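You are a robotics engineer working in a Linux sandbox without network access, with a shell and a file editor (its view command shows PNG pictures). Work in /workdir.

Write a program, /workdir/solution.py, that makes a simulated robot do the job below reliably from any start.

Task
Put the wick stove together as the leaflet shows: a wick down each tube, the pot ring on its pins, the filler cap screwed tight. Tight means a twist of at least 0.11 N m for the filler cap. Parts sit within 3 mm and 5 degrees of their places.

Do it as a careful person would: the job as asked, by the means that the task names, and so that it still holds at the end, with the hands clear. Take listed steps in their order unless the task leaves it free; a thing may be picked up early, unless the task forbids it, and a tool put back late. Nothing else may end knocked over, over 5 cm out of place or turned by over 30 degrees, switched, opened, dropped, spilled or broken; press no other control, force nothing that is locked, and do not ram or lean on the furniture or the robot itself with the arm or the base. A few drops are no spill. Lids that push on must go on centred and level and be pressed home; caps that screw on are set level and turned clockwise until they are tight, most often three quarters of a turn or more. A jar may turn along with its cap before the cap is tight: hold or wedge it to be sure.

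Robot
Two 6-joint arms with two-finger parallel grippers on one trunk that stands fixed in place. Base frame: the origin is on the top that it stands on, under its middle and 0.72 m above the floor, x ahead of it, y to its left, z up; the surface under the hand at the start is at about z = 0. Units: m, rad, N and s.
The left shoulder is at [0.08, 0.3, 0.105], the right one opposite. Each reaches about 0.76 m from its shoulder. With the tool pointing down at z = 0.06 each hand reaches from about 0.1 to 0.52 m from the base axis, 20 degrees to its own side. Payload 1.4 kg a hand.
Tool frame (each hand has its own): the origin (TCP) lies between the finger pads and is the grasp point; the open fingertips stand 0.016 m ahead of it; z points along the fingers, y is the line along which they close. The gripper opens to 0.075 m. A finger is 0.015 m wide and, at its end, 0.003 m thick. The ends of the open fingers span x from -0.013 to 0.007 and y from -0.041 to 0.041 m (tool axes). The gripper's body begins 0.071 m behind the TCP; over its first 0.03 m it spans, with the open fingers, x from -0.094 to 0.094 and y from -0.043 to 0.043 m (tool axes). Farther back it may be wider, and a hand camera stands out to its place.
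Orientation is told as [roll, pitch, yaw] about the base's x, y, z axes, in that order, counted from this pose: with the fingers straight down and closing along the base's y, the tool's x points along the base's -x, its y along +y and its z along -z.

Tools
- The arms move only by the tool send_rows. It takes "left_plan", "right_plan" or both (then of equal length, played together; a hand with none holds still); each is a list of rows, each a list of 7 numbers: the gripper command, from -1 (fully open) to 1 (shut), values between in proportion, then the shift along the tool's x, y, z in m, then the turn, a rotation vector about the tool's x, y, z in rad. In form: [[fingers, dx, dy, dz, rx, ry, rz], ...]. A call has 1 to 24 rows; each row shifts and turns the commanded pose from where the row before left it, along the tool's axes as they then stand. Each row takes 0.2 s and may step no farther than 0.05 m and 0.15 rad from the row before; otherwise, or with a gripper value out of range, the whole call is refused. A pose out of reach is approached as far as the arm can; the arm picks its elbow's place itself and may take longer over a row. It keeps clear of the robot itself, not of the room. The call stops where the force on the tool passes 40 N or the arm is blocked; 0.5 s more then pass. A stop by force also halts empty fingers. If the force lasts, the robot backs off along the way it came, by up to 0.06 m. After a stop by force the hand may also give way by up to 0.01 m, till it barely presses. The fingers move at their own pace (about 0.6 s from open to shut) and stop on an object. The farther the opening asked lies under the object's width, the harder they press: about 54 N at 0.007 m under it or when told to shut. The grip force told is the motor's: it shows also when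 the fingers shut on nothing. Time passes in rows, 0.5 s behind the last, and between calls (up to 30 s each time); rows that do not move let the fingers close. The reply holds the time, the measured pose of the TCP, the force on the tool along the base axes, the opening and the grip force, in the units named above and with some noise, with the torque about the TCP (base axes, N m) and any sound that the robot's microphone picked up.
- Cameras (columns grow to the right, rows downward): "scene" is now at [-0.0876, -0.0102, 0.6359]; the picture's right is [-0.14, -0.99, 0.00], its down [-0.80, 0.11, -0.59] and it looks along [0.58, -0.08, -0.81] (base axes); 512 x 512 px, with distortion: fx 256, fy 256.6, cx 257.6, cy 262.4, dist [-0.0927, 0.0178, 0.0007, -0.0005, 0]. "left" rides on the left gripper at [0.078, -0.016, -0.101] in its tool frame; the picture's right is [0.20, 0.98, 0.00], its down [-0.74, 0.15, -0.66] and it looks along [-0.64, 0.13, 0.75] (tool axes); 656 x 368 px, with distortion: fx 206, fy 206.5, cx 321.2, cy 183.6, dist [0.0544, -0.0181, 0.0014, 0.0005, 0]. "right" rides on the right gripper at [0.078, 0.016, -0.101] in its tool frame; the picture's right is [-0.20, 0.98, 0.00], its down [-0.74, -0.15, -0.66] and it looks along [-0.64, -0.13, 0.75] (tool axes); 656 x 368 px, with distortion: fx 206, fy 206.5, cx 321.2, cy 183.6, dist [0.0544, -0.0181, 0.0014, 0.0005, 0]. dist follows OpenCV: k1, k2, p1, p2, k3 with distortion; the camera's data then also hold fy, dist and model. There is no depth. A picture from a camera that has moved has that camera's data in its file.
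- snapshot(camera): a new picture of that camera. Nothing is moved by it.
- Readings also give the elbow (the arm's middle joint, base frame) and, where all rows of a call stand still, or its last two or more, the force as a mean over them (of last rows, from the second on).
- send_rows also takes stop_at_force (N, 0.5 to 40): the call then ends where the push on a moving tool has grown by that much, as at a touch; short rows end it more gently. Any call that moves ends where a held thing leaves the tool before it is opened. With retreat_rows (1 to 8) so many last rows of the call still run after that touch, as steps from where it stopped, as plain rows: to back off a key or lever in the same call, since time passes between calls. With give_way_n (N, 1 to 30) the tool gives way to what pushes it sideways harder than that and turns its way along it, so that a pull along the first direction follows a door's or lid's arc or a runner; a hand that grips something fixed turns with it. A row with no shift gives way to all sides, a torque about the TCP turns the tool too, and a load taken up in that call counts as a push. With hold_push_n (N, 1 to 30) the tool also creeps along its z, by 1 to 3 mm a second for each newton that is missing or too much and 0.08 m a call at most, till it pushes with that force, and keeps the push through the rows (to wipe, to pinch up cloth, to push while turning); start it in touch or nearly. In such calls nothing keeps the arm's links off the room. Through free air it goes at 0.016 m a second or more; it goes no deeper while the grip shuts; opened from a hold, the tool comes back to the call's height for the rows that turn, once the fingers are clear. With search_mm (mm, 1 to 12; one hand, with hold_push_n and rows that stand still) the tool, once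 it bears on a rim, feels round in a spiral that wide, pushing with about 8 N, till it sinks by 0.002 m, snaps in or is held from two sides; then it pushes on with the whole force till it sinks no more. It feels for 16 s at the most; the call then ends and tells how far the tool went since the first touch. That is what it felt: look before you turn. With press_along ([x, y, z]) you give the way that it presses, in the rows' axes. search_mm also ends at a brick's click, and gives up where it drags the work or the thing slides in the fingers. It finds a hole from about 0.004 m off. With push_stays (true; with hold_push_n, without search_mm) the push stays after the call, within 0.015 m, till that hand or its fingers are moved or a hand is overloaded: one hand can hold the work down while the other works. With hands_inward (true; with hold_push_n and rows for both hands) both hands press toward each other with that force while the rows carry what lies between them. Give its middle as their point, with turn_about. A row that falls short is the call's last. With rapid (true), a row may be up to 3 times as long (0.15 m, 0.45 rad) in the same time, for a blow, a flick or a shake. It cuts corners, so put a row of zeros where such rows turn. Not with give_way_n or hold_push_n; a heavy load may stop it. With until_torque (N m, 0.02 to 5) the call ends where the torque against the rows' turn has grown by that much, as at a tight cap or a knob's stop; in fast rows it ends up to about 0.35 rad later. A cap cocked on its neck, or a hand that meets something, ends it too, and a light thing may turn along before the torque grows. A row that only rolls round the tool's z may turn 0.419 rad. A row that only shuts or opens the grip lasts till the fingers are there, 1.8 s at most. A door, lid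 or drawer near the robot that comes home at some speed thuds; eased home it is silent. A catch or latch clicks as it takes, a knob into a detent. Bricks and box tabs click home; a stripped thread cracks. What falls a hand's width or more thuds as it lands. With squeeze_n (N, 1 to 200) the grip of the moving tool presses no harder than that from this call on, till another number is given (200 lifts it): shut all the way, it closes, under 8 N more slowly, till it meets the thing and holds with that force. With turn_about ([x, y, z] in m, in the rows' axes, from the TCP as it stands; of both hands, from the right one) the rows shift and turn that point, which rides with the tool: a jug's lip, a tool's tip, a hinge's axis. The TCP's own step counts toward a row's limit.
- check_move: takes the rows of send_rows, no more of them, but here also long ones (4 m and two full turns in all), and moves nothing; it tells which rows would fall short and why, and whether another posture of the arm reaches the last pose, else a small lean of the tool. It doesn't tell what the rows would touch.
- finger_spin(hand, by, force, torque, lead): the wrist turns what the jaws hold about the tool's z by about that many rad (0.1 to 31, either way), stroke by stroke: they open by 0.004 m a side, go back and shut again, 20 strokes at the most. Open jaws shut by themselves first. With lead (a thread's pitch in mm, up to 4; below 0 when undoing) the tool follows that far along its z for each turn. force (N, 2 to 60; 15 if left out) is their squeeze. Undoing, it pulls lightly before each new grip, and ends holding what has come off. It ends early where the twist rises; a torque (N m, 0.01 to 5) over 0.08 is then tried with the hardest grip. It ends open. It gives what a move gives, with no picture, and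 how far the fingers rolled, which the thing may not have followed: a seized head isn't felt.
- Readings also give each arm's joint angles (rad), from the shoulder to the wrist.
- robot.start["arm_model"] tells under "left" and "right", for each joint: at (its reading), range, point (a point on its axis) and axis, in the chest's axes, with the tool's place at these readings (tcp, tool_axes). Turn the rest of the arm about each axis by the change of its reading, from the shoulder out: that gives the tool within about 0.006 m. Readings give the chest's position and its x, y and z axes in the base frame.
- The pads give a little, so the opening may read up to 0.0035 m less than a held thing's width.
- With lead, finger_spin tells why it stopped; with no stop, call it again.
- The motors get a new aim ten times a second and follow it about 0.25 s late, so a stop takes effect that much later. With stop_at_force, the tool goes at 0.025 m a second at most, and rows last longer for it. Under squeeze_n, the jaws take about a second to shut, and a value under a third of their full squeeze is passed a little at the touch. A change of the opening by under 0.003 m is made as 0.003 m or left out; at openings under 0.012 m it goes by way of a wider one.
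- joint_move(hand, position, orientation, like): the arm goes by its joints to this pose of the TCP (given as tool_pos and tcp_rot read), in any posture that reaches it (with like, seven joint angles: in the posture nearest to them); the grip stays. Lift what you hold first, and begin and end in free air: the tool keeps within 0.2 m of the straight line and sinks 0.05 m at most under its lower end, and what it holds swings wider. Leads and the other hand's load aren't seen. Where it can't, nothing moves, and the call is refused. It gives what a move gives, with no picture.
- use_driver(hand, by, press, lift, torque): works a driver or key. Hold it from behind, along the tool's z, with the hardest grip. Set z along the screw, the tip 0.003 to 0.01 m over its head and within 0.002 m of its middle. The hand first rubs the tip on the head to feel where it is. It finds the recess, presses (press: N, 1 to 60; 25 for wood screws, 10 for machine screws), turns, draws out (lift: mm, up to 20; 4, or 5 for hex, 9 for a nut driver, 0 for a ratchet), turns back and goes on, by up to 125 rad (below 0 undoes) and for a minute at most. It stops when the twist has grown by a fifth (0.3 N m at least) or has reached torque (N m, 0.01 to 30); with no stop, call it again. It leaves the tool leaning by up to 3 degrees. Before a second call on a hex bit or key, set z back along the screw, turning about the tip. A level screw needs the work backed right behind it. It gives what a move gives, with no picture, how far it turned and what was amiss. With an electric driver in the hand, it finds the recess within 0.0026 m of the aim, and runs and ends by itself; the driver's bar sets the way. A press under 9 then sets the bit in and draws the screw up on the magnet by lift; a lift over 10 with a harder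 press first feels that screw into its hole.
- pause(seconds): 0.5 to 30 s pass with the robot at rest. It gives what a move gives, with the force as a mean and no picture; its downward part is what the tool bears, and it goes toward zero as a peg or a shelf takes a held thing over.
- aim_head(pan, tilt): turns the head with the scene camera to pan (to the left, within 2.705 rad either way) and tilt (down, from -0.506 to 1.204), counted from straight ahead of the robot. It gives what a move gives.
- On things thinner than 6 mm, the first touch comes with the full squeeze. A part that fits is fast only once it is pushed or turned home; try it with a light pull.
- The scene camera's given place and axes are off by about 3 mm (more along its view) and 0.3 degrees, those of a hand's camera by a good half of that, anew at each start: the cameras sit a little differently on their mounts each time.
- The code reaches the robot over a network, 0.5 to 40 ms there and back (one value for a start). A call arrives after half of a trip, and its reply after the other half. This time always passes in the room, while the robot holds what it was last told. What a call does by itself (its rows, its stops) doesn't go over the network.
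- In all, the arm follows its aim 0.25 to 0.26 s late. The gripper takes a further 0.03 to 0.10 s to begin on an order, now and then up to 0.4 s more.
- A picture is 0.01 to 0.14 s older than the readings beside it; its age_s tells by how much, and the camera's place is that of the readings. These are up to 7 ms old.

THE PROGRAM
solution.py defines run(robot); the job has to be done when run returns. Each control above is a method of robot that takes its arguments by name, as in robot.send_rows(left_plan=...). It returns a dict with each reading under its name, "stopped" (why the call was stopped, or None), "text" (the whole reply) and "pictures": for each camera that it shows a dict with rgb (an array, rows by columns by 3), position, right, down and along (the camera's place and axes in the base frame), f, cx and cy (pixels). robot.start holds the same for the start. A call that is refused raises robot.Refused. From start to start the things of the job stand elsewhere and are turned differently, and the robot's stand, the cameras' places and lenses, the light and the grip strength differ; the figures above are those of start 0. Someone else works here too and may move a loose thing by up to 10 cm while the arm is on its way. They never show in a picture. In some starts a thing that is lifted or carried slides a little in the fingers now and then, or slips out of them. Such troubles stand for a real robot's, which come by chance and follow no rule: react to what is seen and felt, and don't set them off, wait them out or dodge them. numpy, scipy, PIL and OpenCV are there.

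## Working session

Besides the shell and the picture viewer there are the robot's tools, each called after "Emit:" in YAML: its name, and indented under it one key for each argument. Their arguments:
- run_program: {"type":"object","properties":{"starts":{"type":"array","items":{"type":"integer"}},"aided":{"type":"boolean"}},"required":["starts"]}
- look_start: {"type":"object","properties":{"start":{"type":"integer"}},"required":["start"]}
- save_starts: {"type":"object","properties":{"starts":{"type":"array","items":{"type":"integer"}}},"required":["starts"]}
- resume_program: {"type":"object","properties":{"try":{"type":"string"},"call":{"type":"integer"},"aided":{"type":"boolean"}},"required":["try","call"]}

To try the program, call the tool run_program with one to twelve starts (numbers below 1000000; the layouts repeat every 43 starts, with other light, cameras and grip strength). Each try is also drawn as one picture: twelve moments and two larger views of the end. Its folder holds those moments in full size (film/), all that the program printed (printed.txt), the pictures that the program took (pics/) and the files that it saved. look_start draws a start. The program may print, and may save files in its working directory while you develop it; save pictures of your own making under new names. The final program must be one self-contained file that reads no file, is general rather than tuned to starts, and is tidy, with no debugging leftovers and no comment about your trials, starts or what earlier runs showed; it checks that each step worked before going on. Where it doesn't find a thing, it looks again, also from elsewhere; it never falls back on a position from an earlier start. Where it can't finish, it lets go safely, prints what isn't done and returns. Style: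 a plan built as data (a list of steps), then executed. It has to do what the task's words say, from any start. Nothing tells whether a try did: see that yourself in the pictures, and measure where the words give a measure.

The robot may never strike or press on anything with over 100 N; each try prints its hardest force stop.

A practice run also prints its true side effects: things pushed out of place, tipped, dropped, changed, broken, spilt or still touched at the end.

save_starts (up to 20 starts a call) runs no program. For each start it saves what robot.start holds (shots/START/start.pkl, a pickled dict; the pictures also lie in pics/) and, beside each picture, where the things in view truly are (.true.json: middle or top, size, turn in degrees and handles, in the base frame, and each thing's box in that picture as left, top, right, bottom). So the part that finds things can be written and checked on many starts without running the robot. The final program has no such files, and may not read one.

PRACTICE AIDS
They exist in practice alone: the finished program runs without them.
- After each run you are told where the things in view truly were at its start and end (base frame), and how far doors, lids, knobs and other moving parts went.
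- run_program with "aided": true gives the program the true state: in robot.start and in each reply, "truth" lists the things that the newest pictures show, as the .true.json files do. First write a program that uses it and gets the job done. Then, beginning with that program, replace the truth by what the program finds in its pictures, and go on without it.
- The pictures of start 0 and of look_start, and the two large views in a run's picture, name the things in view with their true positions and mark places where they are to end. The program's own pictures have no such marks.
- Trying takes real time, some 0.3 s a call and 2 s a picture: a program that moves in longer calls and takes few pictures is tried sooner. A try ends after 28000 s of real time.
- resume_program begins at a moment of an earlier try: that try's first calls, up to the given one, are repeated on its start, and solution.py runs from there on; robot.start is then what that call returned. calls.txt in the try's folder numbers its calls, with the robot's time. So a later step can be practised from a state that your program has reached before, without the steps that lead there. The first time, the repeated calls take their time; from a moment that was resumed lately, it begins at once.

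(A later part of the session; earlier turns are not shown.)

```bash
cd /workdir; ls; ls src dev runs | head -100; wc -l src/*.py
```

```text
dev
pics
runs
shots
solution.py
src
start0
tab.py
view
dev:
aid.py
ba.pkl
ba.py
ballov.py
base0.py
build.sh
cal1.py
cal2.py
cal3.py
cal4.py
cap.py
clr.py
core0.py
dims.py
e1.py
e2.py
e3.py
ed.py
exp.py
fake.py
fake2.py
findview.py
fing.py
gridov.py
hooks.py
keep6.pkl
kin0.py
leaf.py
lib.py
ml.py
mont.py
ov.py
pat.py
pic.py
probe.py
probe_an.py
probe_b.py
probe_c.py
probe_d.py
probe_e.py
replay.py
skip.py
survey.py
sv.py
t.py
t.sh
t1.py
t2.py
t3.py
t4.py
t5.pkl
t5.py
tr.sh
var.py
vis0.py

runs:
002_start1
005_start1
006_start4
007_start4
008_start4
009_start3
009_start5
009_start7
010_start3
011_start3
012_start3
013_start3
014_start3
015_start3
016_start3
017_start3
017_start5
018_start3
019_start3
019_start8
020_start1
020_start12
020_start16
020_start36
020_start39
020_start6
021_start12
021_start5
022_start0
022_start1
022_start16
022_start27
022_start5
022_start6
023_start1
023_start14
023_start16
023_start18
023_start19
023_start27
023_start34
023_start36
  111 src/a_geometry.py
  168 src/b_shapes.py
   81 src/c_things.py
  118 src/d_arm.py
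  151 src/e_vision.py
  112 src/f_belief.py
  171 src/g_hand.py
  106 src/h_bench.py
  233 src/i_planning.py
  204 src/j_finding.py
  350 src/k_skills.py
   16 src/l_plan.py
  138 src/m_run.py
 1959 total
```

```bash
cd /workdir; cat src/a_geometry.py src/b_shapes.py src/c_things.py
```

```text
from collections import namedtuple
from functools import cached_property

import cv2
import numpy as np
from scipy.linalg import block_diag
from scipy.spatial.transform import Rotation

# ======================================================================================
# Geometry. A pose is a 4 x 4 matrix; lengths are in m, angles in rad.
# ======================================================================================

UP = np.array([0.0, 0.0, 1.0])
DEG = np.pi / 180
RANDOM = np.random.default_rng(0)


def rot(vector):
    return cv2.Rodrigues(np.asarray(vector, float))[0]


def rot_vector(matrix):
    return Rotation.from_matrix(matrix).as_rotvec()


def rot_x(angle):
    return rot([angle, 0, 0])


def rot_y(angle):
    return rot([0, angle, 0])


def rot_z(angle):
    return rot([0, 0, angle])


def pose_of(axes=None, place=(0, 0, 0)):
    pose = np.eye(4)
    if axes is not None:
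        pose[:3, :3] = axes
    pose[:3, 3] = place
    return pose


def inverse(pose):
    return pose_of(pose[:3, :3].T, -pose[:3, :3].T @ pose[:3, 3])


def carry(pose, points):
    return np.asarray(points, float) @ pose[:3, :3].T + pose[:3, 3]


def shifted(pose, by):
    return pose_of(pose[:3, :3], pose[:3, 3] + by)


def turned(pose, vector, about=None):
    """The pose turned by a rotation vector (outer axes) about a point, or its own origin."""
    about = pose[:3, 3] if about is None else np.asarray(about, float)
    turn = rot(vector)
    return pose_of(turn @ pose[:3, :3], about + turn @ (pose[:3, 3] - about))


def nudged(pose, step, about=None):
    """The pose shifted by step[:3] and turned by step[3:6], in the outer axes."""
    return shifted(turned(pose, step[3:6], about), step[:3])


def gap(start, end):
    """The step that nudges one pose onto another."""
    return np.r_[end[:3, 3] - start[:3, 3], rot_vector(end[:3, :3] @ start[:3, :3].T)]


def lever(offset):
    """Takes a small step about one point to the same step about a point that far from it."""
    matrix = np.eye(6)
    matrix[:3, 3:] = np.cross(np.eye(3), offset).T
    return matrix


def length(vector):
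    return float(np.linalg.norm(vector))


def unit(vectors):
    vectors = np.asarray(vectors, float)
    return vectors / np.maximum(np.linalg.norm(vectors, axis=-1, keepdims=True), 1e-12)


def heading(angle):
    angle = np.asarray(angle, float)
    return np.stack([np.cos(angle), np.sin(angle), np.zeros_like(angle)], -1)


def wrapped(angle, period=2 * np.pi):
    return (angle + period / 2) % period - period / 2


def swing(start, end):
    """The shortest rotation vector that takes one direction to another."""
    axis = np.cross(start, end)
    return unit(axis) * np.arctan2(length(axis), np.dot(start, end))


def tilt_of(pose):
    return float(np.arccos(np.clip(pose[2, 2], -1, 1)))


def yaw_of(pose):
    return float(np.arctan2(pose[1, 0], pose[0, 0]))
# ======================================================================================
# Shapes. Everything is made of tubes and boxes, which give both the edges that a camera
# should see and the room that the arms have to leave.
# ======================================================================================

# How the inside of an edge looks against what lies beside it.
NONE, DARK, TEAL, RED, BRASS, HOLE, PALE, GREY, WOOD, STEEL, ANY, CORD = range(-1, 11)
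TOP, BOTTOM, BOTH, NEITHER = (1,), (-1,), (1, -1), ()

Solid = namedtuple("Solid", "pose half radius outline face ends")
Edges = namedtuple("Edges", "points along outward looks")


def tube(inner, outer, low, high, outline=NONE, face=NONE, ends=BOTH, at=(0, 0)):
    radius = (inner + outer) / 2 if inner else 0.0
    return Solid(pose_of(None, [at[0], at[1], (low + high) / 2]),
                 (outer - radius, outer, (high - low) / 2), radius, outline, face, ends)


def box(xs, ys, zs, outline=NONE, face=NONE, ends=BOTH, axes=np.eye(3)):
    low, high = np.array([xs, ys, zs], float).T
    return Solid(pose_of(axes, axes @ (low + high) / 2), (high - low) / 2, np.nan, outline, face, ends)


class Solids:
    """Tubes and boxes in one frame, laid out for tests on many points at once."""

    def __init__(self, placed):
        pairs = [(pose @ solid.pose, solid) for pose, solids in placed for solid in solids]
        poses = np.array([pose for pose, _ in pairs])
        self.axes = poses[:, :3, :3].transpose(1, 2, 0).reshape(3, -1)
        self.origin = np.einsum("mji,mj->im", poses[:, :3, :3], poses[:, :3, 3]).ravel()
        self.half = np.array([solid.half for _, solid in pairs]).T
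        self.radius = np.array([solid.radius for _, solid in pairs])
        self.round = ~np.isnan(self.radius)

    def local(self, points):
        return np.split(points @ self.axes - self.origin, 3, axis=-1)

    def distance(self, points):
        x, y, z = self.local(points)
        dx = np.abs(np.where(self.round, np.sqrt(x * x + y * y) - self.radius, x)) - self.half[0]
        dy = np.where(self.round, -1.0, np.abs(y) - self.half[1])
        dz = np.abs(z) - self.half[2]
        outside = np.sqrt(np.maximum(dx, 0) ** 2 + np.maximum(dy, 0) ** 2 + np.maximum(dz, 0) ** 2)
        return (outside + np.minimum(np.maximum(np.maximum(dx, dy), dz), 0)).min(axis=1)

    def entry(self, eye, points, slack=0.0007):
        """The share of the way from the eye to each point at which a solid is met; inf if none is."""
        start = self.local(eye)
        way = [np.where(np.abs(end - begin) < 1e-9, 1e-9, end - begin) for begin, end in zip(start, self.local(points))]
        near, far = 0.0, 1.0
        for begin, step, half in zip(start, way, (np.where(self.round, self.half[1], self.half[0]), *self.half[1:])):
            middle, reach = -begin / step, (half - slack) / np.abs(step)
            near, far = np.maximum(near, middle - reach), np.minimum(far, middle + reach)
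        square = way[0] ** 2 + way[1] ** 2
        middle = -(start[0] * way[0] + start[1] * way[1]) / square
        miss = start[0] ** 2 + start[1] ** 2 - middle ** 2 * square
        outer = np.where(self.round, self.half[1] - slack, 9.0)
        bore = np.where(self.radius > 0, self.radius - self.half[0] + slack, 0.0)
        outer, bore = (np.sqrt(np.maximum(radius ** 2 - miss, 0) / square) for radius in (outer, bore))
        near, far = np.maximum(near, middle - outer), np.minimum(far, middle + outer)
        near = np.where(np.abs(near - middle) < bore, middle + bore, near)
        return np.where(near < far, near, np.inf).min(axis=1)

    def hide(self, eye, points, fringe):
        """Which points are out of an eye's sight, or within a fringe round the outline of something before them."""
        well_before = 1 - 8 * fringe / np.linalg.norm(points - eye, axis=1)
        return (self.entry(eye, points) < 1) | (self.entry(eye, points, -fringe) < well_before)


def balls_hide(balls, eye, points):
    way, to_ball = points - eye, balls[:, :3] - eye
    square = (way ** 2).sum(axis=1)[:, None]
    dot = way @ to_ball.T
    share = np.clip(dot / square, 0, 1)
    return ((to_ball ** 2).sum(axis=1) - 2 * share * dot + share ** 2 * square < balls[:, 3] ** 2).any(axis=1)


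def spaced(span, spacing, least=1):
    count = max(least, round(span / spacing))
    return (np.arange(count) + 0.5) * span / count, span / count


def walls_of(solid):
    """A tube's walls: their radius, and 1 for the outer one or -1 for the inner one."""
    return [(solid.half[1], 1)] + ([(solid.radius - solid.half[0], -1)] if solid.radius else [])


def borders_of(solid, spacing):
    """Runs of points where two faces meet: points, steps along, both normals, the first face's look."""
    half = np.array(solid.half)
    if np.isnan(solid.radius):
        x, y, z = np.eye(3)
        for wall, run in ((x, y), (y, -x), (-x, -y), (-y, x)):
            for first, way, face in [(end * z, run, solid.face) for end in solid.ends] + [(run, z, NONE)]:
                places, step = spaced(2 * np.abs(way) @ half, spacing)
                yield (first + wall - way) * half + places[:, None] * way, step * way, first, wall, face
        return
    for radius, side in walls_of(solid):
        places, step = spaced(2 * np.pi * radius, spacing, 10)
        out = heading(places / radius)
        for end in solid.ends:
            yield radius * out + end * half[2] * UP, step * np.cross(UP, out), end * UP, side * out, solid.face


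class Shape:
    """A rigid thing's form. Its z is its upright axis; folds tells how often it repeats about it."""

    def __init__(self, solids, folds=0, spacing=0.004):
        self.solids, self.folds = solids, folds
        self.body = Solids([(np.eye(4), solids)])
        borders, flanks = [], []
        for solid in solids:
            if solid.outline == NONE and solid.face == NONE:
                continue
            for points, *vectors, face in borders_of(solid, spacing):
                vectors = [np.broadcast_to(vector, points.shape) @ solid.pose[:3, :3].T for vector in vectors]
                borders.append(np.c_[(carry(solid.pose, points), *vectors, np.tile([face, solid.outline], (len(points), 1)))])
            if not np.isnan(solid.radius):
                places, step = spaced(2 * solid.half[2], spacing)
                flanks += [(*(solid.pose[:3, 3] + (z - solid.half[2]) * UP), solid.half[1], side, step, solid.outline)
                           for z in places for side in (1, -1)]
        self.borders, self.flanks = np.vstack(borders), np.array(flanks).reshape(-1, 7)

    @cached_property
    def hull(self):
        """Points on the edges of all its solids."""
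        return np.vstack([carry(solid.pose, run[0]) for solid in self.solids
                          for run in borders_of(solid._replace(ends=BOTH), 0.014)])

    @cached_property
    def middle(self):
        return np.array([0, 0, (self.hull[:, 2].min() + self.hull[:, 2].max()) / 2])

    @cached_property
    def size(self):
        return np.linalg.norm(self.hull - self.middle, axis=1).max()

    def edges(self, eye):
        """The edges that show to an eye, all in the shape's own frame."""
        points, along, first, second, (face, outline) = *np.split(self.borders[:, :12], 4, axis=1), self.borders[:, 12:].T
        sees_first, sees_second = (((eye - points) * normal).sum(axis=1) > 0 for normal in (first, second))
        looks = np.where(sees_first & (face != NONE), face, np.where(sees_first != sees_second, outline, NONE))
        centres, (radius, side, step, flank_looks) = self.flanks[:, :3], self.flanks[:, 3:].T
        dx, dy = (eye - centres)[:, :2].T
        out = heading(np.arctan2(dy, dx) + side * np.arccos(np.minimum(radius / np.hypot(dx, dy), 1)))
        looks = np.r_[looks, np.where(np.hypot(dx, dy) > radius, flank_looks, NONE)].astype(int)
        points, seen = np.r_[points, centres + radius[:, None] * out], looks != NONE
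        seen[seen] = self.body.entry(eye, points[seen]) > 1
        return Edges(points[seen], np.r_[along, step[:, None] * UP][seen],
                     np.r_[np.where(sees_first[:, None], second, first), out][seen], looks[seen])


class Outline:
    """The dark outline of something that is always seen from the same side, as chains of corners."""

    def __init__(self, chains):
        runs = []
        for corners in chains:
            for start, end in zip(corners, corners[1:]):
                places, step = spaced(length(end - start), 0.0015)
                points = start + places[:, None] * unit(end - start)
                runs.append(np.c_[points, np.tile(step * unit(end - start), (len(points), 1)), points - corners.mean(axis=0)])
        self.runs = np.vstack(runs)

    def edges(self, _):
        return Edges(*np.split(self.runs, 3, axis=1), np.full(len(self.runs), DARK))
# ======================================================================================
# The things of the job, each in its own frame with the origin under its middle.
# ======================================================================================

PLATE_TOP, PIN_SHOULDER, NECK_TOP = 0.0912, 0.1802, 0.0675
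TUBE_PLACES = 0.039 * heading(np.arange(30, 360, 60) * DEG)
POST_BEARINGS = np.array([90, -30, -150]) * DEG
POST_PLACES = 0.09 * heading(POST_BEARINGS)
NECK_PLACE = np.array([0.0, -0.1276, 0.0])

STOVE = Shape([tube(0, 0.1016, 0.0058, 0.047, TEAL),
               tube(0, 0.045, 0.047, 0.0858),
               tube(0, 0.0708, 0.0858, PLATE_TOP, GREY),
               tube(0, 0.0242, 0.09, 0.0989, face=ANY, ends=TOP),
               tube(0.0535, 0.0615, 0.09, 0.097),
               box((-0.012, 0.012), (-0.125, -0.1), (0.02, 0.046)),
               tube(0, 0.0145, 0.025, 0.061, TEAL, ends=NEITHER, at=NECK_PLACE),
               tube(0.0065, 0.0104, 0.061, NECK_TOP, BRASS, BRASS, TOP, NECK_PLACE)]
              + [tube(0, 0.0063, 0.089, PLATE_TOP + 0.0002, face=HOLE, ends=TOP, at=place) for place in TUBE_PLACES]
              + [tube(0, 0.0058, 0.047, PIN_SHOULDER, DARK, ends=TOP, at=place) for place in POST_PLACES]
              + [tube(0, 0.003, PIN_SHOULDER + 0.003, 0.191, ANY, ends=NEITHER, at=place) for place in POST_PLACES], folds=1)

# The board's origin is the middle of its top. The table, the walls and the leaflet go with it.
BOARD_TOP, BOARD_HALF, BLOCK_TOP = 0.015, np.array([0.165, 0.44]), 0.028
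STOVE_ON_BOARD = np.array([-0.045, 0.01, 0.0])
WICK_HOLES = np.array([(x, y, 0.0) for x in (-0.06, -0.02, 0.02) for y in (0.225, 0.185)])
BOARD = Shape([box((-0.165, 0.165), (-0.44, 0.44), (-0.08, 0), face=WOOD, ends=TOP),
               box((-0.08, 0.04), (0.165, 0.245), (0, BLOCK_TOP), DARK, ends=TOP)]
              + [box((x - 0.006, x + 0.006), (-0.386, -0.226), (0, 0.012)) for x in (0.015, 0.105)]
              + [box((-0.43, 0.37), (-0.5, 0.46), (-0.08, -BOARD_TOP))], folds=1, spacing=0.008)
SURROUNDINGS = [box((0.375, 0.6), (-0.7, 0.9), (-0.1, 1.0)),
                box((-0.6, 0.6), (-0.7, -0.505), (-0.1, 1.0)),
                box((0.138, 0.19), (-0.49, -0.015), (0.07, 0.43), axes=rot_y(36 * DEG))]
ROBOT_STAND = [tube(0, 0.05, 0, 0.7)] + [solid for y in (0.3, -0.3) for solid in (
    tube(0, 0.045, 0, 0.065, at=(0.06, y)), box((0.02, 0.1), (y - 0.1, y + 0.1), (0, 0.012)))]

WICK = Shape([tube(0, 0.0039, 0.001, 0.058, CORD)], spacing=0.002)
INNER_SLEEVE = Shape([tube(0.0267, 0.0293, 0, 0.0754, STEEL, PALE)])
OUTER_SLEEVE = Shape([tube(0.048, 0.0508, 0, 0.0802, STEEL, PALE)])
SHIELD = Shape([tube(0.0639, 0.0671, 0, 0.055, NONE, PALE)])
SPREADER = Shape([tube(0, 0.0257, 0, 0.0055, BRASS, ends=BOTTOM),
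                  tube(0, 0.031, 0.0055, 0.0092, BRASS),
                  tube(0, 0.0085, 0.0092, 0.0247, ANY, ends=TOP)], spacing=0.003)
CAP = Shape([tube(0, 0.0149, 0, 0.017, RED), tube(0, 0.011, -0.0001, 0, face=DARK, ends=BOTTOM)], spacing=0.002)
POT_RING = Shape([tube(0.068, 0.082, 0, 0.007, DARK)]
                 + [tube(0.0045, 0.0097, 0, 0.007, DARK, at=place) for place in POST_PLACES]
                 + [box((0.0264, 0.0797), (-0.0026, 0.0026), (0.007, 0.0238), DARK, axes=rot_z(bearing))
                    for bearing in POST_BEARINGS], folds=3)

# A grip closes along the part's y on a point, which lies `ahead` of the TCP toward the fingertips.
# The hand may lean by any of the leans; spin turns the whole grip about the part's axis.
Grip = namedtuple("Grip", "point width opening leans ahead spin cost", defaults=(0.008, 0.0, 0.0))
FROM_ABOVE = np.arange(-20, 61, 10) * DEG
ALL_ROUND = np.arange(-90, 270, 10) * DEG


def wall_grips(shape):
    wall = shape.solids[0]
    return [Grip((0, side * wall.radius, 2 * wall.half[2] - 0.011), 2 * wall.half[0], 0.018, FROM_ABOVE, 0.004)
            for side in (1, -1)]


def tipped(tilt, count, span=2 * np.pi):
    return [rot_z(yaw) @ rot_y(tilt * DEG) for yaw in np.linspace(0, span, count, endpoint=False)]


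# A kind of part: how it looks, how it is gripped and with what force, and the ways that it may rest.
Kind = namedtuple("Kind", "shape grips squeeze rests")
KINDS = {
    "wick": Kind(WICK, [Grip((0, 0, 0.052), 0.0078, 0.02, FROM_ABOVE), Grip((0, 0, 0.05), 0.0078, 0.02, ALL_ROUND, 0.0155, cost=1)],
                 20, tipped(90, 14, np.pi)),
    "inner sleeve": Kind(INNER_SLEEVE, [Grip((0, 0, 0.062), 0.0586, 0.075, ALL_ROUND)], 25, tipped(0, 1) + tipped(90, 10, np.pi)),
    "flame spreader": Kind(SPREADER, [Grip((0, 0, 0.02), 0.018, 0.034, FROM_ABOVE, 0.011)], 30,
                           tipped(0, 1) + tipped(30, 6) + tipped(150, 6)),
    "wind shield": Kind(SHIELD, wall_grips(SHIELD), 50, tipped(0, 1) + tipped(11, 6)),
    "outer sleeve": Kind(OUTER_SLEEVE, wall_grips(OUTER_SLEEVE), 50, tipped(0, 1) + tipped(14, 6) + tipped(90, 10, np.pi)),
    "pot ring": Kind(POT_RING, [Grip((side * 0.04, 0, 0.015), 0.0052, 0.02, FROM_ABOVE, 0.004, spin)
                                for side, spin in ((1, np.pi / 2), (-1, -np.pi / 2))], 50, tipped(0, 10, 2 * np.pi / 3)),
    "filler cap": Kind(CAP, [Grip((0, 0, 0.011), 0.03, 0.046, ALL_ROUND, 0.011), Grip((0, 0, 0.007), 0.03, 0.046, ALL_ROUND, 0.011, cost=1)], 30,
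                       tipped(0, 1) + tipped(180, 1) + tipped(40, 6) + tipped(90, 8)),
}
```

```bash
cd /workdir; cat src/d_arm.py src/e_vision.py src/f_belief.py
```

```text
# ======================================================================================
# The arms: kinematics and the room that they take up.
# ======================================================================================

SIDES = {"left": 1.0, "right": -1.0}
TOOL_DOWN = np.diag([-1.0, 1.0, -1.0])
JOINT_RANGE = np.array([[-2.583, 3.019], [-1.536, 2.059], [0.035, 3.054],
                        [-1.536, 1.536], [0.035, 3.107], [-2.059, 2.059]])
UPPER_ARM, FOREARM, WRIST_DROP = 0.264, np.array([0.245, 0.0, 0.06]), 0.074
TCP_FROM_WRIST = np.array([0.044, 0.0, 0.1663])
FULL_OPENING = 0.075


def arm_foot(side):
    return np.array([0.06, 0.3 * SIDES[side], 0.105])


def tool_axes(yaw, lean, roll=0.0):
    """Fingers leaning from straight down toward the heading yaw, rolled about their length."""
    return rot_z(yaw) @ rot_y(-lean) @ rot_z(roll) @ TOOL_DOWN


def links(side, joints):
    """The shoulder, elbow, forearm end and wrist, the six joints' axes, and the tool's pose."""
    sign = SIDES[side]
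    plane = rot_z(-sign * joints[0])
    shoulder = arm_foot(side) + 0.02 * plane[:, 0]
    elbow = shoulder + plane @ rot_y(joints[1]) @ (UPPER_ARM * UP)
    end = elbow + plane @ rot_y(joints[1] + joints[2] - np.pi / 2) @ FOREARM
    pitched = plane @ rot_y(joints[1] + joints[2] + joints[3] - np.pi)
    wrist = end - WRIST_DROP * pitched[:, 2]
    axes = pitched @ rot_x(sign * (joints[4] - np.pi / 2)) @ rot_z(sign * joints[5]) @ TOOL_DOWN
    joint_axes = np.array([-sign * UP, plane[:, 1], plane[:, 1], plane[:, 1],
                           sign * pitched[:, 0], -sign * axes[:, 2]])
    return np.array([shoulder, elbow, end, wrist]), joint_axes, pose_of(axes, wrist + axes @ TCP_FROM_WRIST)


def tool_at(side, joints):
    return links(side, joints)[2]


def joints_for(side, tool):
    """The joint angles that give a tool pose, or None where it is out of reach."""
    sign = SIDES[side]
    wrist = tool[:3, 3] - tool[:3, :3] @ TCP_FROM_WRIST - arm_foot(side)
    bearing = np.arctan2(wrist[1], wrist[0])
    rest = rot_z(-bearing) @ tool[:3, :3] @ TOOL_DOWN
    pitch = np.arctan2(rest[0, 2], rest[2, 2])
    out = np.hypot(wrist[0], wrist[1]) - 0.02 + WRIST_DROP * np.sin(pitch)
    up = wrist[2] + WRIST_DROP * np.cos(pitch)
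    span = np.hypot(out, up)
    cosine = (UPPER_ARM ** 2 + span ** 2 - FOREARM @ FOREARM) / (2 * UPPER_ARM * span)
    if abs(cosine) > 1:
        return None
    shoulder = np.arctan2(out, up) - np.arccos(cosine)
    rise = np.arctan2(up - UPPER_ARM * np.cos(shoulder), out - UPPER_ARM * np.sin(shoulder))
    elbow = np.arctan2(FOREARM[2], FOREARM[0]) - rise - shoulder + np.pi / 2
    return np.array([-sign * bearing, shoulder, elbow, pitch - shoulder - elbow + np.pi,
                     np.pi / 2 - sign * np.arcsin(np.clip(rest[1, 2], -1, 1)),
                     sign * np.arctan2(rest[1, 0], rest[1, 1])])


def joint_room(joints):
    """How far the nearest joint is from its end; below zero if it is past it."""
    return float(min((joints - JOINT_RANGE[:, 0]).min(), (JOINT_RANGE[:, 1] - joints).min()))


def finger_section(z):
    """A finger's span in the tool's x, and its thickness, at a place along the tool's z."""
    back = np.interp(z, [-0.052, -0.04, 0.012, 0.019], [-0.094, -0.059, -0.012, -0.005])
    front = np.interp(z, [-0.07, 0.012, 0.019], [0.009, 0.007, 0.004])
    return back, front, np.interp(z, [-0.052, -0.01, 0.019], [0.025, 0.007, 0.003])


def _finger_balls():
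    balls = [(-0.089, y, -0.059, 0.011) for y in (0.006, 0.022)]
    for z in (0.0165, 0.012, 0.006, 0.0, -0.007, -0.014, -0.022, -0.031, -0.042, -0.056):
        back, front, thick = finger_section(z)
        count = int(np.ceil((front - back - thick) / max(0.005, 0.7 * thick))) + 1
        balls += [(x, thick / 2, z, thick / 2) for x in np.linspace(back + thick / 2, front - thick / 2, count)]
    return np.array(balls)


def _palm_balls(side):
    balls = [(x, y, -0.08, 0.016) for x in np.linspace(-0.084, -0.004, 5) for y in (-0.032, -0.011, 0.011, 0.032)]
    balls += [(-0.044, 0, z, 0.035) for z in (-0.115, -0.14, -0.165, -0.19)]
    balls += [(-0.082, y, -0.1, 0.019) for y in (-0.008, 0.008)]
    camera = np.array([0.086, -0.018 * SIDES[side], -0.11])
    balls += [(*(camera + share * (np.array([-0.012, 0, -0.125]) - camera)), 0.008) for share in (0.25, 0.4, 0.55, 0.7, 0.85)]
    return np.array(balls + [(*camera, 0.02)])


FINGER_CORNERS = np.array([(-0.0278, 0.0375, -0.012), (-0.0087, 0.0375, 0.0135), (-0.0023, 0.0375, 0.0165),
                           (0.0065, 0.0388, 0.0188), (0.0061, 0.0441, -0.008)])
OPEN_FINGERS = Outline([FINGER_CORNERS, FINGER_CORNERS * [1, -1, 1]])
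FINGER_BALLS = _finger_balls()
PALM_BALLS = {side: _palm_balls(side) for side in SIDES}
SHOULDER_BALLS = np.array([(*(arm_foot(side) - drop * UP), 0.072) for side in SIDES for drop in (0, 0.05)])


def hand_balls(side, opening):
    """Balls (x, y, z, radius) that fill the fingers and the gripper's body, in the tool frame."""
    finger = FINGER_BALLS + [0, opening / 2, 0, 0]
    return np.vstack([finger, finger * [1, -1, 1, 1], PALM_BALLS[side]])


def carry_balls(pose, balls):
    return np.c_[carry(pose, balls[:, :3]), balls[:, 3]]


def link_balls(side, joints):
    """Balls along the upper arm, and along the forearm and wrist."""
    (shoulder, elbow, end, wrist), joint_axes, _ = links(side, joints)
    share = np.linspace(0, 1, 7)[:, None]
    upper = np.c_[shoulder + share * (elbow - shoulder), [0.05, 0.04, 0.036, 0.036, 0.038, 0.045, 0.052]]
    knee = elbow + 0.06 * unit(np.cross(end - elbow, joint_axes[1]))
    fore = np.c_[knee + share * (end - knee), [0.05, 0.04, 0.034, 0.032, 0.032, 0.036, 0.042]]
    return upper, np.vstack([fore, np.r_[wrist + 0.055 * SIDES[side] * joint_axes[4], 0.038]])
# ======================================================================================
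# Vision: laying a shape's edges onto those in a picture.
# ======================================================================================

Trace = namedtuple("Trace", "pixels normals looks weights slopes")
Match = namedtuple("Match", "pose pull firmness score extent evidence")
CHANCE_SCORE, CLEAR_SCORE, EDGE_NOISE = 0.3, 0.43, 1.0


def likeness(rgb):
    """One value for each look. Their differences don't depend on the light's strength or colour."""
    r, g, b = np.moveaxis(np.log(np.maximum(rgb, 0) + 8), -1, 0)
    grey, light = -2 * np.abs(r - b), (r + g + b) / 3
    return np.stack([-np.maximum(np.maximum(r, g), b), (g + b) / 2 - r, r - g, g - b, -b, b,
                     grey, r + g - b, grey - light, light, light], -1)


class Picture:
    def __init__(self, shot):
        axes = Rotation.from_matrix(np.c_[shot["right"], shot["down"], shot["along"]]).as_matrix()
        self.told = pose_of(axes, shot["position"])
        self.rgb = cv2.GaussianBlur(np.asarray(shot["rgb"], np.float32), (0, 0), 0.6)
        self.focal, self.centre = np.array([shot["f"], shot["fy"]]), np.array([shot["cx"], shot["cy"]]) - 0.5
        self.bend = shot["dist"]
        self.level, self.maps = np.median(likeness(self.rgb[::4, ::4])[..., CORD]), {}

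    def pixels(self, camera, points):
        """Where points show; NaN for those that lie outside the picture."""
        seen = carry(inverse(camera), points)
        x, y = np.moveaxis(seen[..., :2] / np.maximum(seen[..., 2:], 1e-6), -1, 0)
        k1, k2, p1, p2, _ = self.bend
        r2 = x * x + y * y
        scale = 1 + k1 * r2 + k2 * r2 * r2
        pixels = self.centre + self.focal * np.stack([x * scale + 2 * p1 * x * y + p2 * (r2 + 2 * x * x),
                                                      y * scale + 2 * p2 * x * y + p1 * (r2 + 2 * y * y)], -1)
        inside = (r2 < 3.6) & (pixels > 3).all(axis=-1) & (pixels < np.array(self.rgb.shape[1::-1]) - 4).all(axis=-1)
        return np.where(inside[..., None], pixels, np.nan)

    def trace(self, camera, shape, pose, hides=None):
        """A shape's visible edges, and how their pixels move with a small step of its pose."""
        points, along, outward, looks = shape.edges(carry(inverse(pose), camera[:3, 3]))
        points = carry(pose, points)
        around = self.pixels(camera, points[:, None] + 1e-4 * np.eye(4, 3, -1))
        seen = ~np.isnan(around).any(axis=(1, 2))
        if hides:
            seen[seen] = ~hides(points[seen])
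        points, looks, pixels = points[seen], looks[seen], around[seen, 0]
        slopes = (around[seen, 1:] - around[seen, :1]).transpose(0, 2, 1) / 1e-4
        along, outward = (np.einsum("nij,nj->ni", slopes @ pose[:3, :3], vectors[seen]) for vectors in (along, outward))
        normals = unit(along[:, ::-1] * [1, -1])
        normals *= np.where((normals * outward).sum(axis=1) < 0, -1, 1)[:, None]
        slopes = np.concatenate([slopes, np.cross((points - pose[:3, 3])[:, None], slopes)], axis=2)
        return Trace(pixels, normals, looks, np.minimum(np.linalg.norm(along, axis=1) / 3, 1), slopes)

    def agreement(self, trace, moves, blur):
        """For each set of moves of a trace's pixels, how much edge of the right look lies under it."""
        if blur not in self.maps:
            self.maps[blur] = likeness(cv2.GaussianBlur(self.rgb, (0, 0), 0.6 * blur)).astype(np.float16)
        height, width = self.rgb.shape[:2]
        sides = []
        for side in (-blur, blur):
            spots = (trace.pixels + side * trace.normals + 0.5 + moves).astype(np.int32)
            sides.append(self.maps[blur][spots[..., 1].clip(0, height - 1), spots[..., 0].clip(0, width - 1), trace.looks])
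        contrasts = np.subtract(*sides, dtype=np.float32)
        return np.tanh(np.where(trace.looks >= ANY, np.abs(contrasts), contrasts) / 0.4) @ trace.weights

    def edges_across(self, trace, reach):
        """How far out along each normal the picture's edges lie, and how well they have the look."""
        steps = np.arange(-reach - 2.5, reach + 2.6, 0.5)
        profile = 0
        for aside in (-1, 0, 1):
            line = trace.pixels + aside * trace.normals[:, ::-1] * [1, -1]
            spots = (line[:, None] + steps[:, None] * trace.normals[:, None]).astype(np.float32)
            profile = profile + cv2.remap(self.rgb, spots, None, cv2.INTER_CUBIC, borderMode=cv2.BORDER_REPLICATE) / 3
        rise = np.linalg.norm(profile[:, 5:-3] - profile[:, 3:-5], axis=-1)
        before, here, after = rise[:, :-2], rise[:, 1:-1], rise[:, 2:]
        offsets = steps[5:-5] + np.clip(0.25 * (before - after) / np.minimum(before - 2 * here + after, -1e-6), -1, 1)
        values = likeness(profile)
        contrasts = values[:, 2:-8] - values[:, 8:-2]
        contrasts[..., ANY] = np.abs(contrasts[..., [DARK, PALE, ANY]]).max(axis=-1)
        contrasts[..., CORD] = contrasts[..., ANY] * np.interp(values[:, 2:-8, CORD] - self.level, [-0.9, -0.5], [0, 1])
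        contrasts[..., STEEL] = np.maximum(contrasts[..., ANY], contrasts[..., GREY])
        clear = np.maximum(contrasts[np.arange(len(profile)), :, trace.looks] - 0.03, 0)
        return offsets, ((here >= before) & (here > after)) * np.tanh(clear / 0.2) * np.tanh(here / 5)


def thinned(trace, count):
    keep = np.unique(np.linspace(0, len(trace.looks) - 1, count).astype(int))
    trace = Trace(*(column[keep] for column in trace))
    return trace._replace(weights=trace.weights / trace.weights.sum())


def likely_steps(picture, trace, spread):
    """The few steps, within a spread, after which the edges lie best; found by a narrowing random search."""
    values, vectors = np.linalg.eigh(spread)
    root = vectors * np.sqrt(np.maximum(values, 0))
    trace = thinned(trace, 90)
    slopes = (trace.slopes @ root).astype(np.float32)
    sway = np.sqrt((slopes ** 2).sum(axis=1).mean(axis=0))
    if length(sway) < 1.5:
        return [np.zeros(6)]
    tries = RANDOM.normal(size=(int(np.clip(250 * length(sway), 600, 4000)), 6))
    for blur, keep in ((4, 80), (2.5, 40), (1.5, 20), (1.5, 20)):
        moves = (tries.astype(np.float32) @ slopes.reshape(-1, 6).T).reshape(len(tries), -1, 2)
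        best = tries[np.argsort(0.004 * (tries ** 2).sum(axis=1) - picture.agreement(trace, moves, blur))[:keep]]
        tries = np.r_[best, np.repeat(best, 16, axis=0)
                      + RANDOM.normal(size=(16 * keep, 6)) * np.minimum(0.5 * blur / (sway + 1e-9), 0.5)]
    picked = [best[0]]
    for step in best:
        if len(picked) < 3 and all(length((step - other) * sway) > 3 for other in picked):
            picked.append(step)
    return [root @ step for step in picked]


def polish(picture, trace_at, pose, spread, step):
    """Draws the edges onto the picture's from a first step on, held by the spread about the pose."""
    for width in (3.0, 2.0, 1.4, 1.0, 0.9, 0.8):
        trace = trace_at(nudged(pose, step))
        if trace.weights.sum() < 3:
            return None
        offsets, strengths = picture.edges_across(trace, np.ceil(2 * width))
        strengths = strengths * np.exp(-0.5 * (offsets / width) ** 2)
        offsets = offsets[np.arange(len(offsets)), strengths.argmax(axis=1)]
        weights = strengths.max(axis=1) * trace.weights
        slopes = np.einsum("ni,nij->nj", trace.normals, trace.slopes)
        firmness = (slopes.T * weights) @ slopes / EDGE_NOISE ** 2
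        pull = np.linalg.solve(np.eye(6) + firmness @ spread, (slopes.T * weights) @ offsets / EDGE_NOISE ** 2 + firmness @ step)
        step = spread @ pull
    extent, worth = trace.weights.sum(), weights.sum() - 0.4 * pull @ step
    return Match(nudged(pose, step), pull, firmness, worth / extent, extent, worth - CHANCE_SCORE * extent)


def is_fair(match):
    """Whether a match is better than chance; the less outline shows, the better it has to lie."""
    return match is not None and match.score > CHANCE_SCORE + 2.5 / match.extent


def is_clear(match):
    return match is not None and match.score > CLEAR_SCORE + 3 / match.extent


def fit(picture, camera, shape, pose, spread, hides):
    """The best match of a shape that is expected at a pose, with that covariance; None if out of sight."""
    def trace_at(where):
        return picture.trace(camera, shape, where, hides)

    trace = trace_at(pose)
    if trace.weights.sum() < 3:
        return None
    matches = [polish(picture, trace_at, pose, spread, step) for step in likely_steps(picture, trace, spread)]
    return max(filter(None, matches), default=None, key=lambda match: match.evidence)
# ======================================================================================
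# Belief. The arms and cameras aren't quite where they are read, so one Kalman filter
# learns their errors together with the poses of the things.
# ======================================================================================


def doubt(shift, turn, lift=None, spin=None):
    """Standard deviations of a pose: mm sideways, degrees of tilt, mm upward, degrees about z."""
    return np.r_[1e-3 * np.array([shift, shift, shift if lift is None else lift]),
                 DEG * np.array([turn, turn, turn if spin is None else spin])]


SIGHTING_NOISE = np.diag(doubt(0.25, 0.18) ** 2)


class Belief:
    def __init__(self):
        self.spread = np.zeros((0, 0))
        self.members = []

    def enrol(self, member, doubts):
        self.members.append(member)
        self.spread = block_diag(self.spread, np.diag(doubts ** 2))
        return slice(len(self.spread) - len(doubts), len(self.spread))

    def loosen(self, slot, leeway, keep=1.0):
        self.spread[slot] *= np.reshape(keep, (-1, 1))
        self.spread[:, slot] *= keep
        self.spread[slot, slot] += leeway @ leeway.T

    def spread_of(self, slopes):
        return slopes @ self.spread @ slopes.T + SIGHTING_NOISE

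    def learn(self, slopes, match):
        gain = self.spread @ slopes.T
        change = gain @ match.pull
        self.spread -= gain @ np.linalg.solve(np.eye(6) + match.firmness @ self.spread_of(slopes), match.firmness) @ gain.T
        self.spread = (self.spread + self.spread.T) / 2
        for member in self.members:
            member.correct(change[member.slot])

    def insist(self, slopes, step, doubts):
        """Learns that what the slopes tell of is off by a step, give or take the doubts."""
        firmness = np.diag(doubts ** -2)
        pull = np.linalg.solve(np.eye(6) + firmness @ self.spread_of(slopes), firmness @ step)
        self.learn(slopes, Match(None, pull, firmness, 1, 0, 0))


class Body:
    """Something with an uncertain pose that rides on a parent, or on the robot's base."""

    def __init__(self, belief, parent, pose, doubts):
        self.belief, self.parent, self.pose = belief, parent, pose
        self.slot = belief.enrol(self, doubts)

    def parent_frame(self):
        return self.parent.frame() if self.parent else np.eye(4)

    def frame(self):
        return self.parent_frame() @ self.pose

    def sway(self, at):
        """How each error in the belief moves the body, as a step about a point."""
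        slopes = self.parent.sway(at) if self.parent else np.zeros((6, len(self.belief.spread)))
        axes = self.parent_frame()[:3, :3]
        slopes[:, self.slot] += lever(at - self.frame()[:3, 3]) @ block_diag(axes, axes)
        return slopes

    def correct(self, step):
        self.pose = nudged(self.pose, step)

    def leeway(self, doubts):
        return np.diag(doubts)

    def loosen(self, doubts):
        self.belief.loosen(self.slot, self.leeway(doubts))

    def put(self, parent, frame, doubts):
        """Forgets what was known, and takes the body to be at a frame."""
        self.parent = parent
        self.pose = inverse(self.parent_frame()) @ frame
        self.belief.loosen(self.slot, self.leeway(doubts), keep=0.0)

    def ride(self, parent):
        """Changes the parent and keeps what is known."""
        frame = self.frame()
        slopes = self.sway(frame[:3, 3]) - parent.sway(frame[:3, 3])
        self.parent, self.pose = parent, inverse(parent.frame()) @ frame
        back = parent.frame()[:3, :3].T
        change = np.eye(len(self.belief.spread))
        change[self.slot] = block_diag(back, back) @ slopes
        self.belief.spread = change @ self.belief.spread @ change.T


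class Thing(Body):
    def __init__(self, belief, name, shape, kind=None):
        super().__init__(belief, None, np.eye(4), doubt(0, 0))
        self.name, self.shape, self.kind, self.known = name, shape, kind, False

    def held(self):
        return isinstance(self.parent, Arm)

    def leeway(self, doubts):
        """The steps that it may have made. It turns about its middle, or about where it is pinched."""
        pivot = self.parent.hold.grip.ahead * UP if self.held() else carry(self.pose, self.shape.middle)
        return lever(self.pose[:3, 3] - pivot) * doubts

    def middle(self):
        return carry(self.frame(), self.shape.middle)

    def hull(self):
        return carry(self.frame(), self.shape.hull)
```

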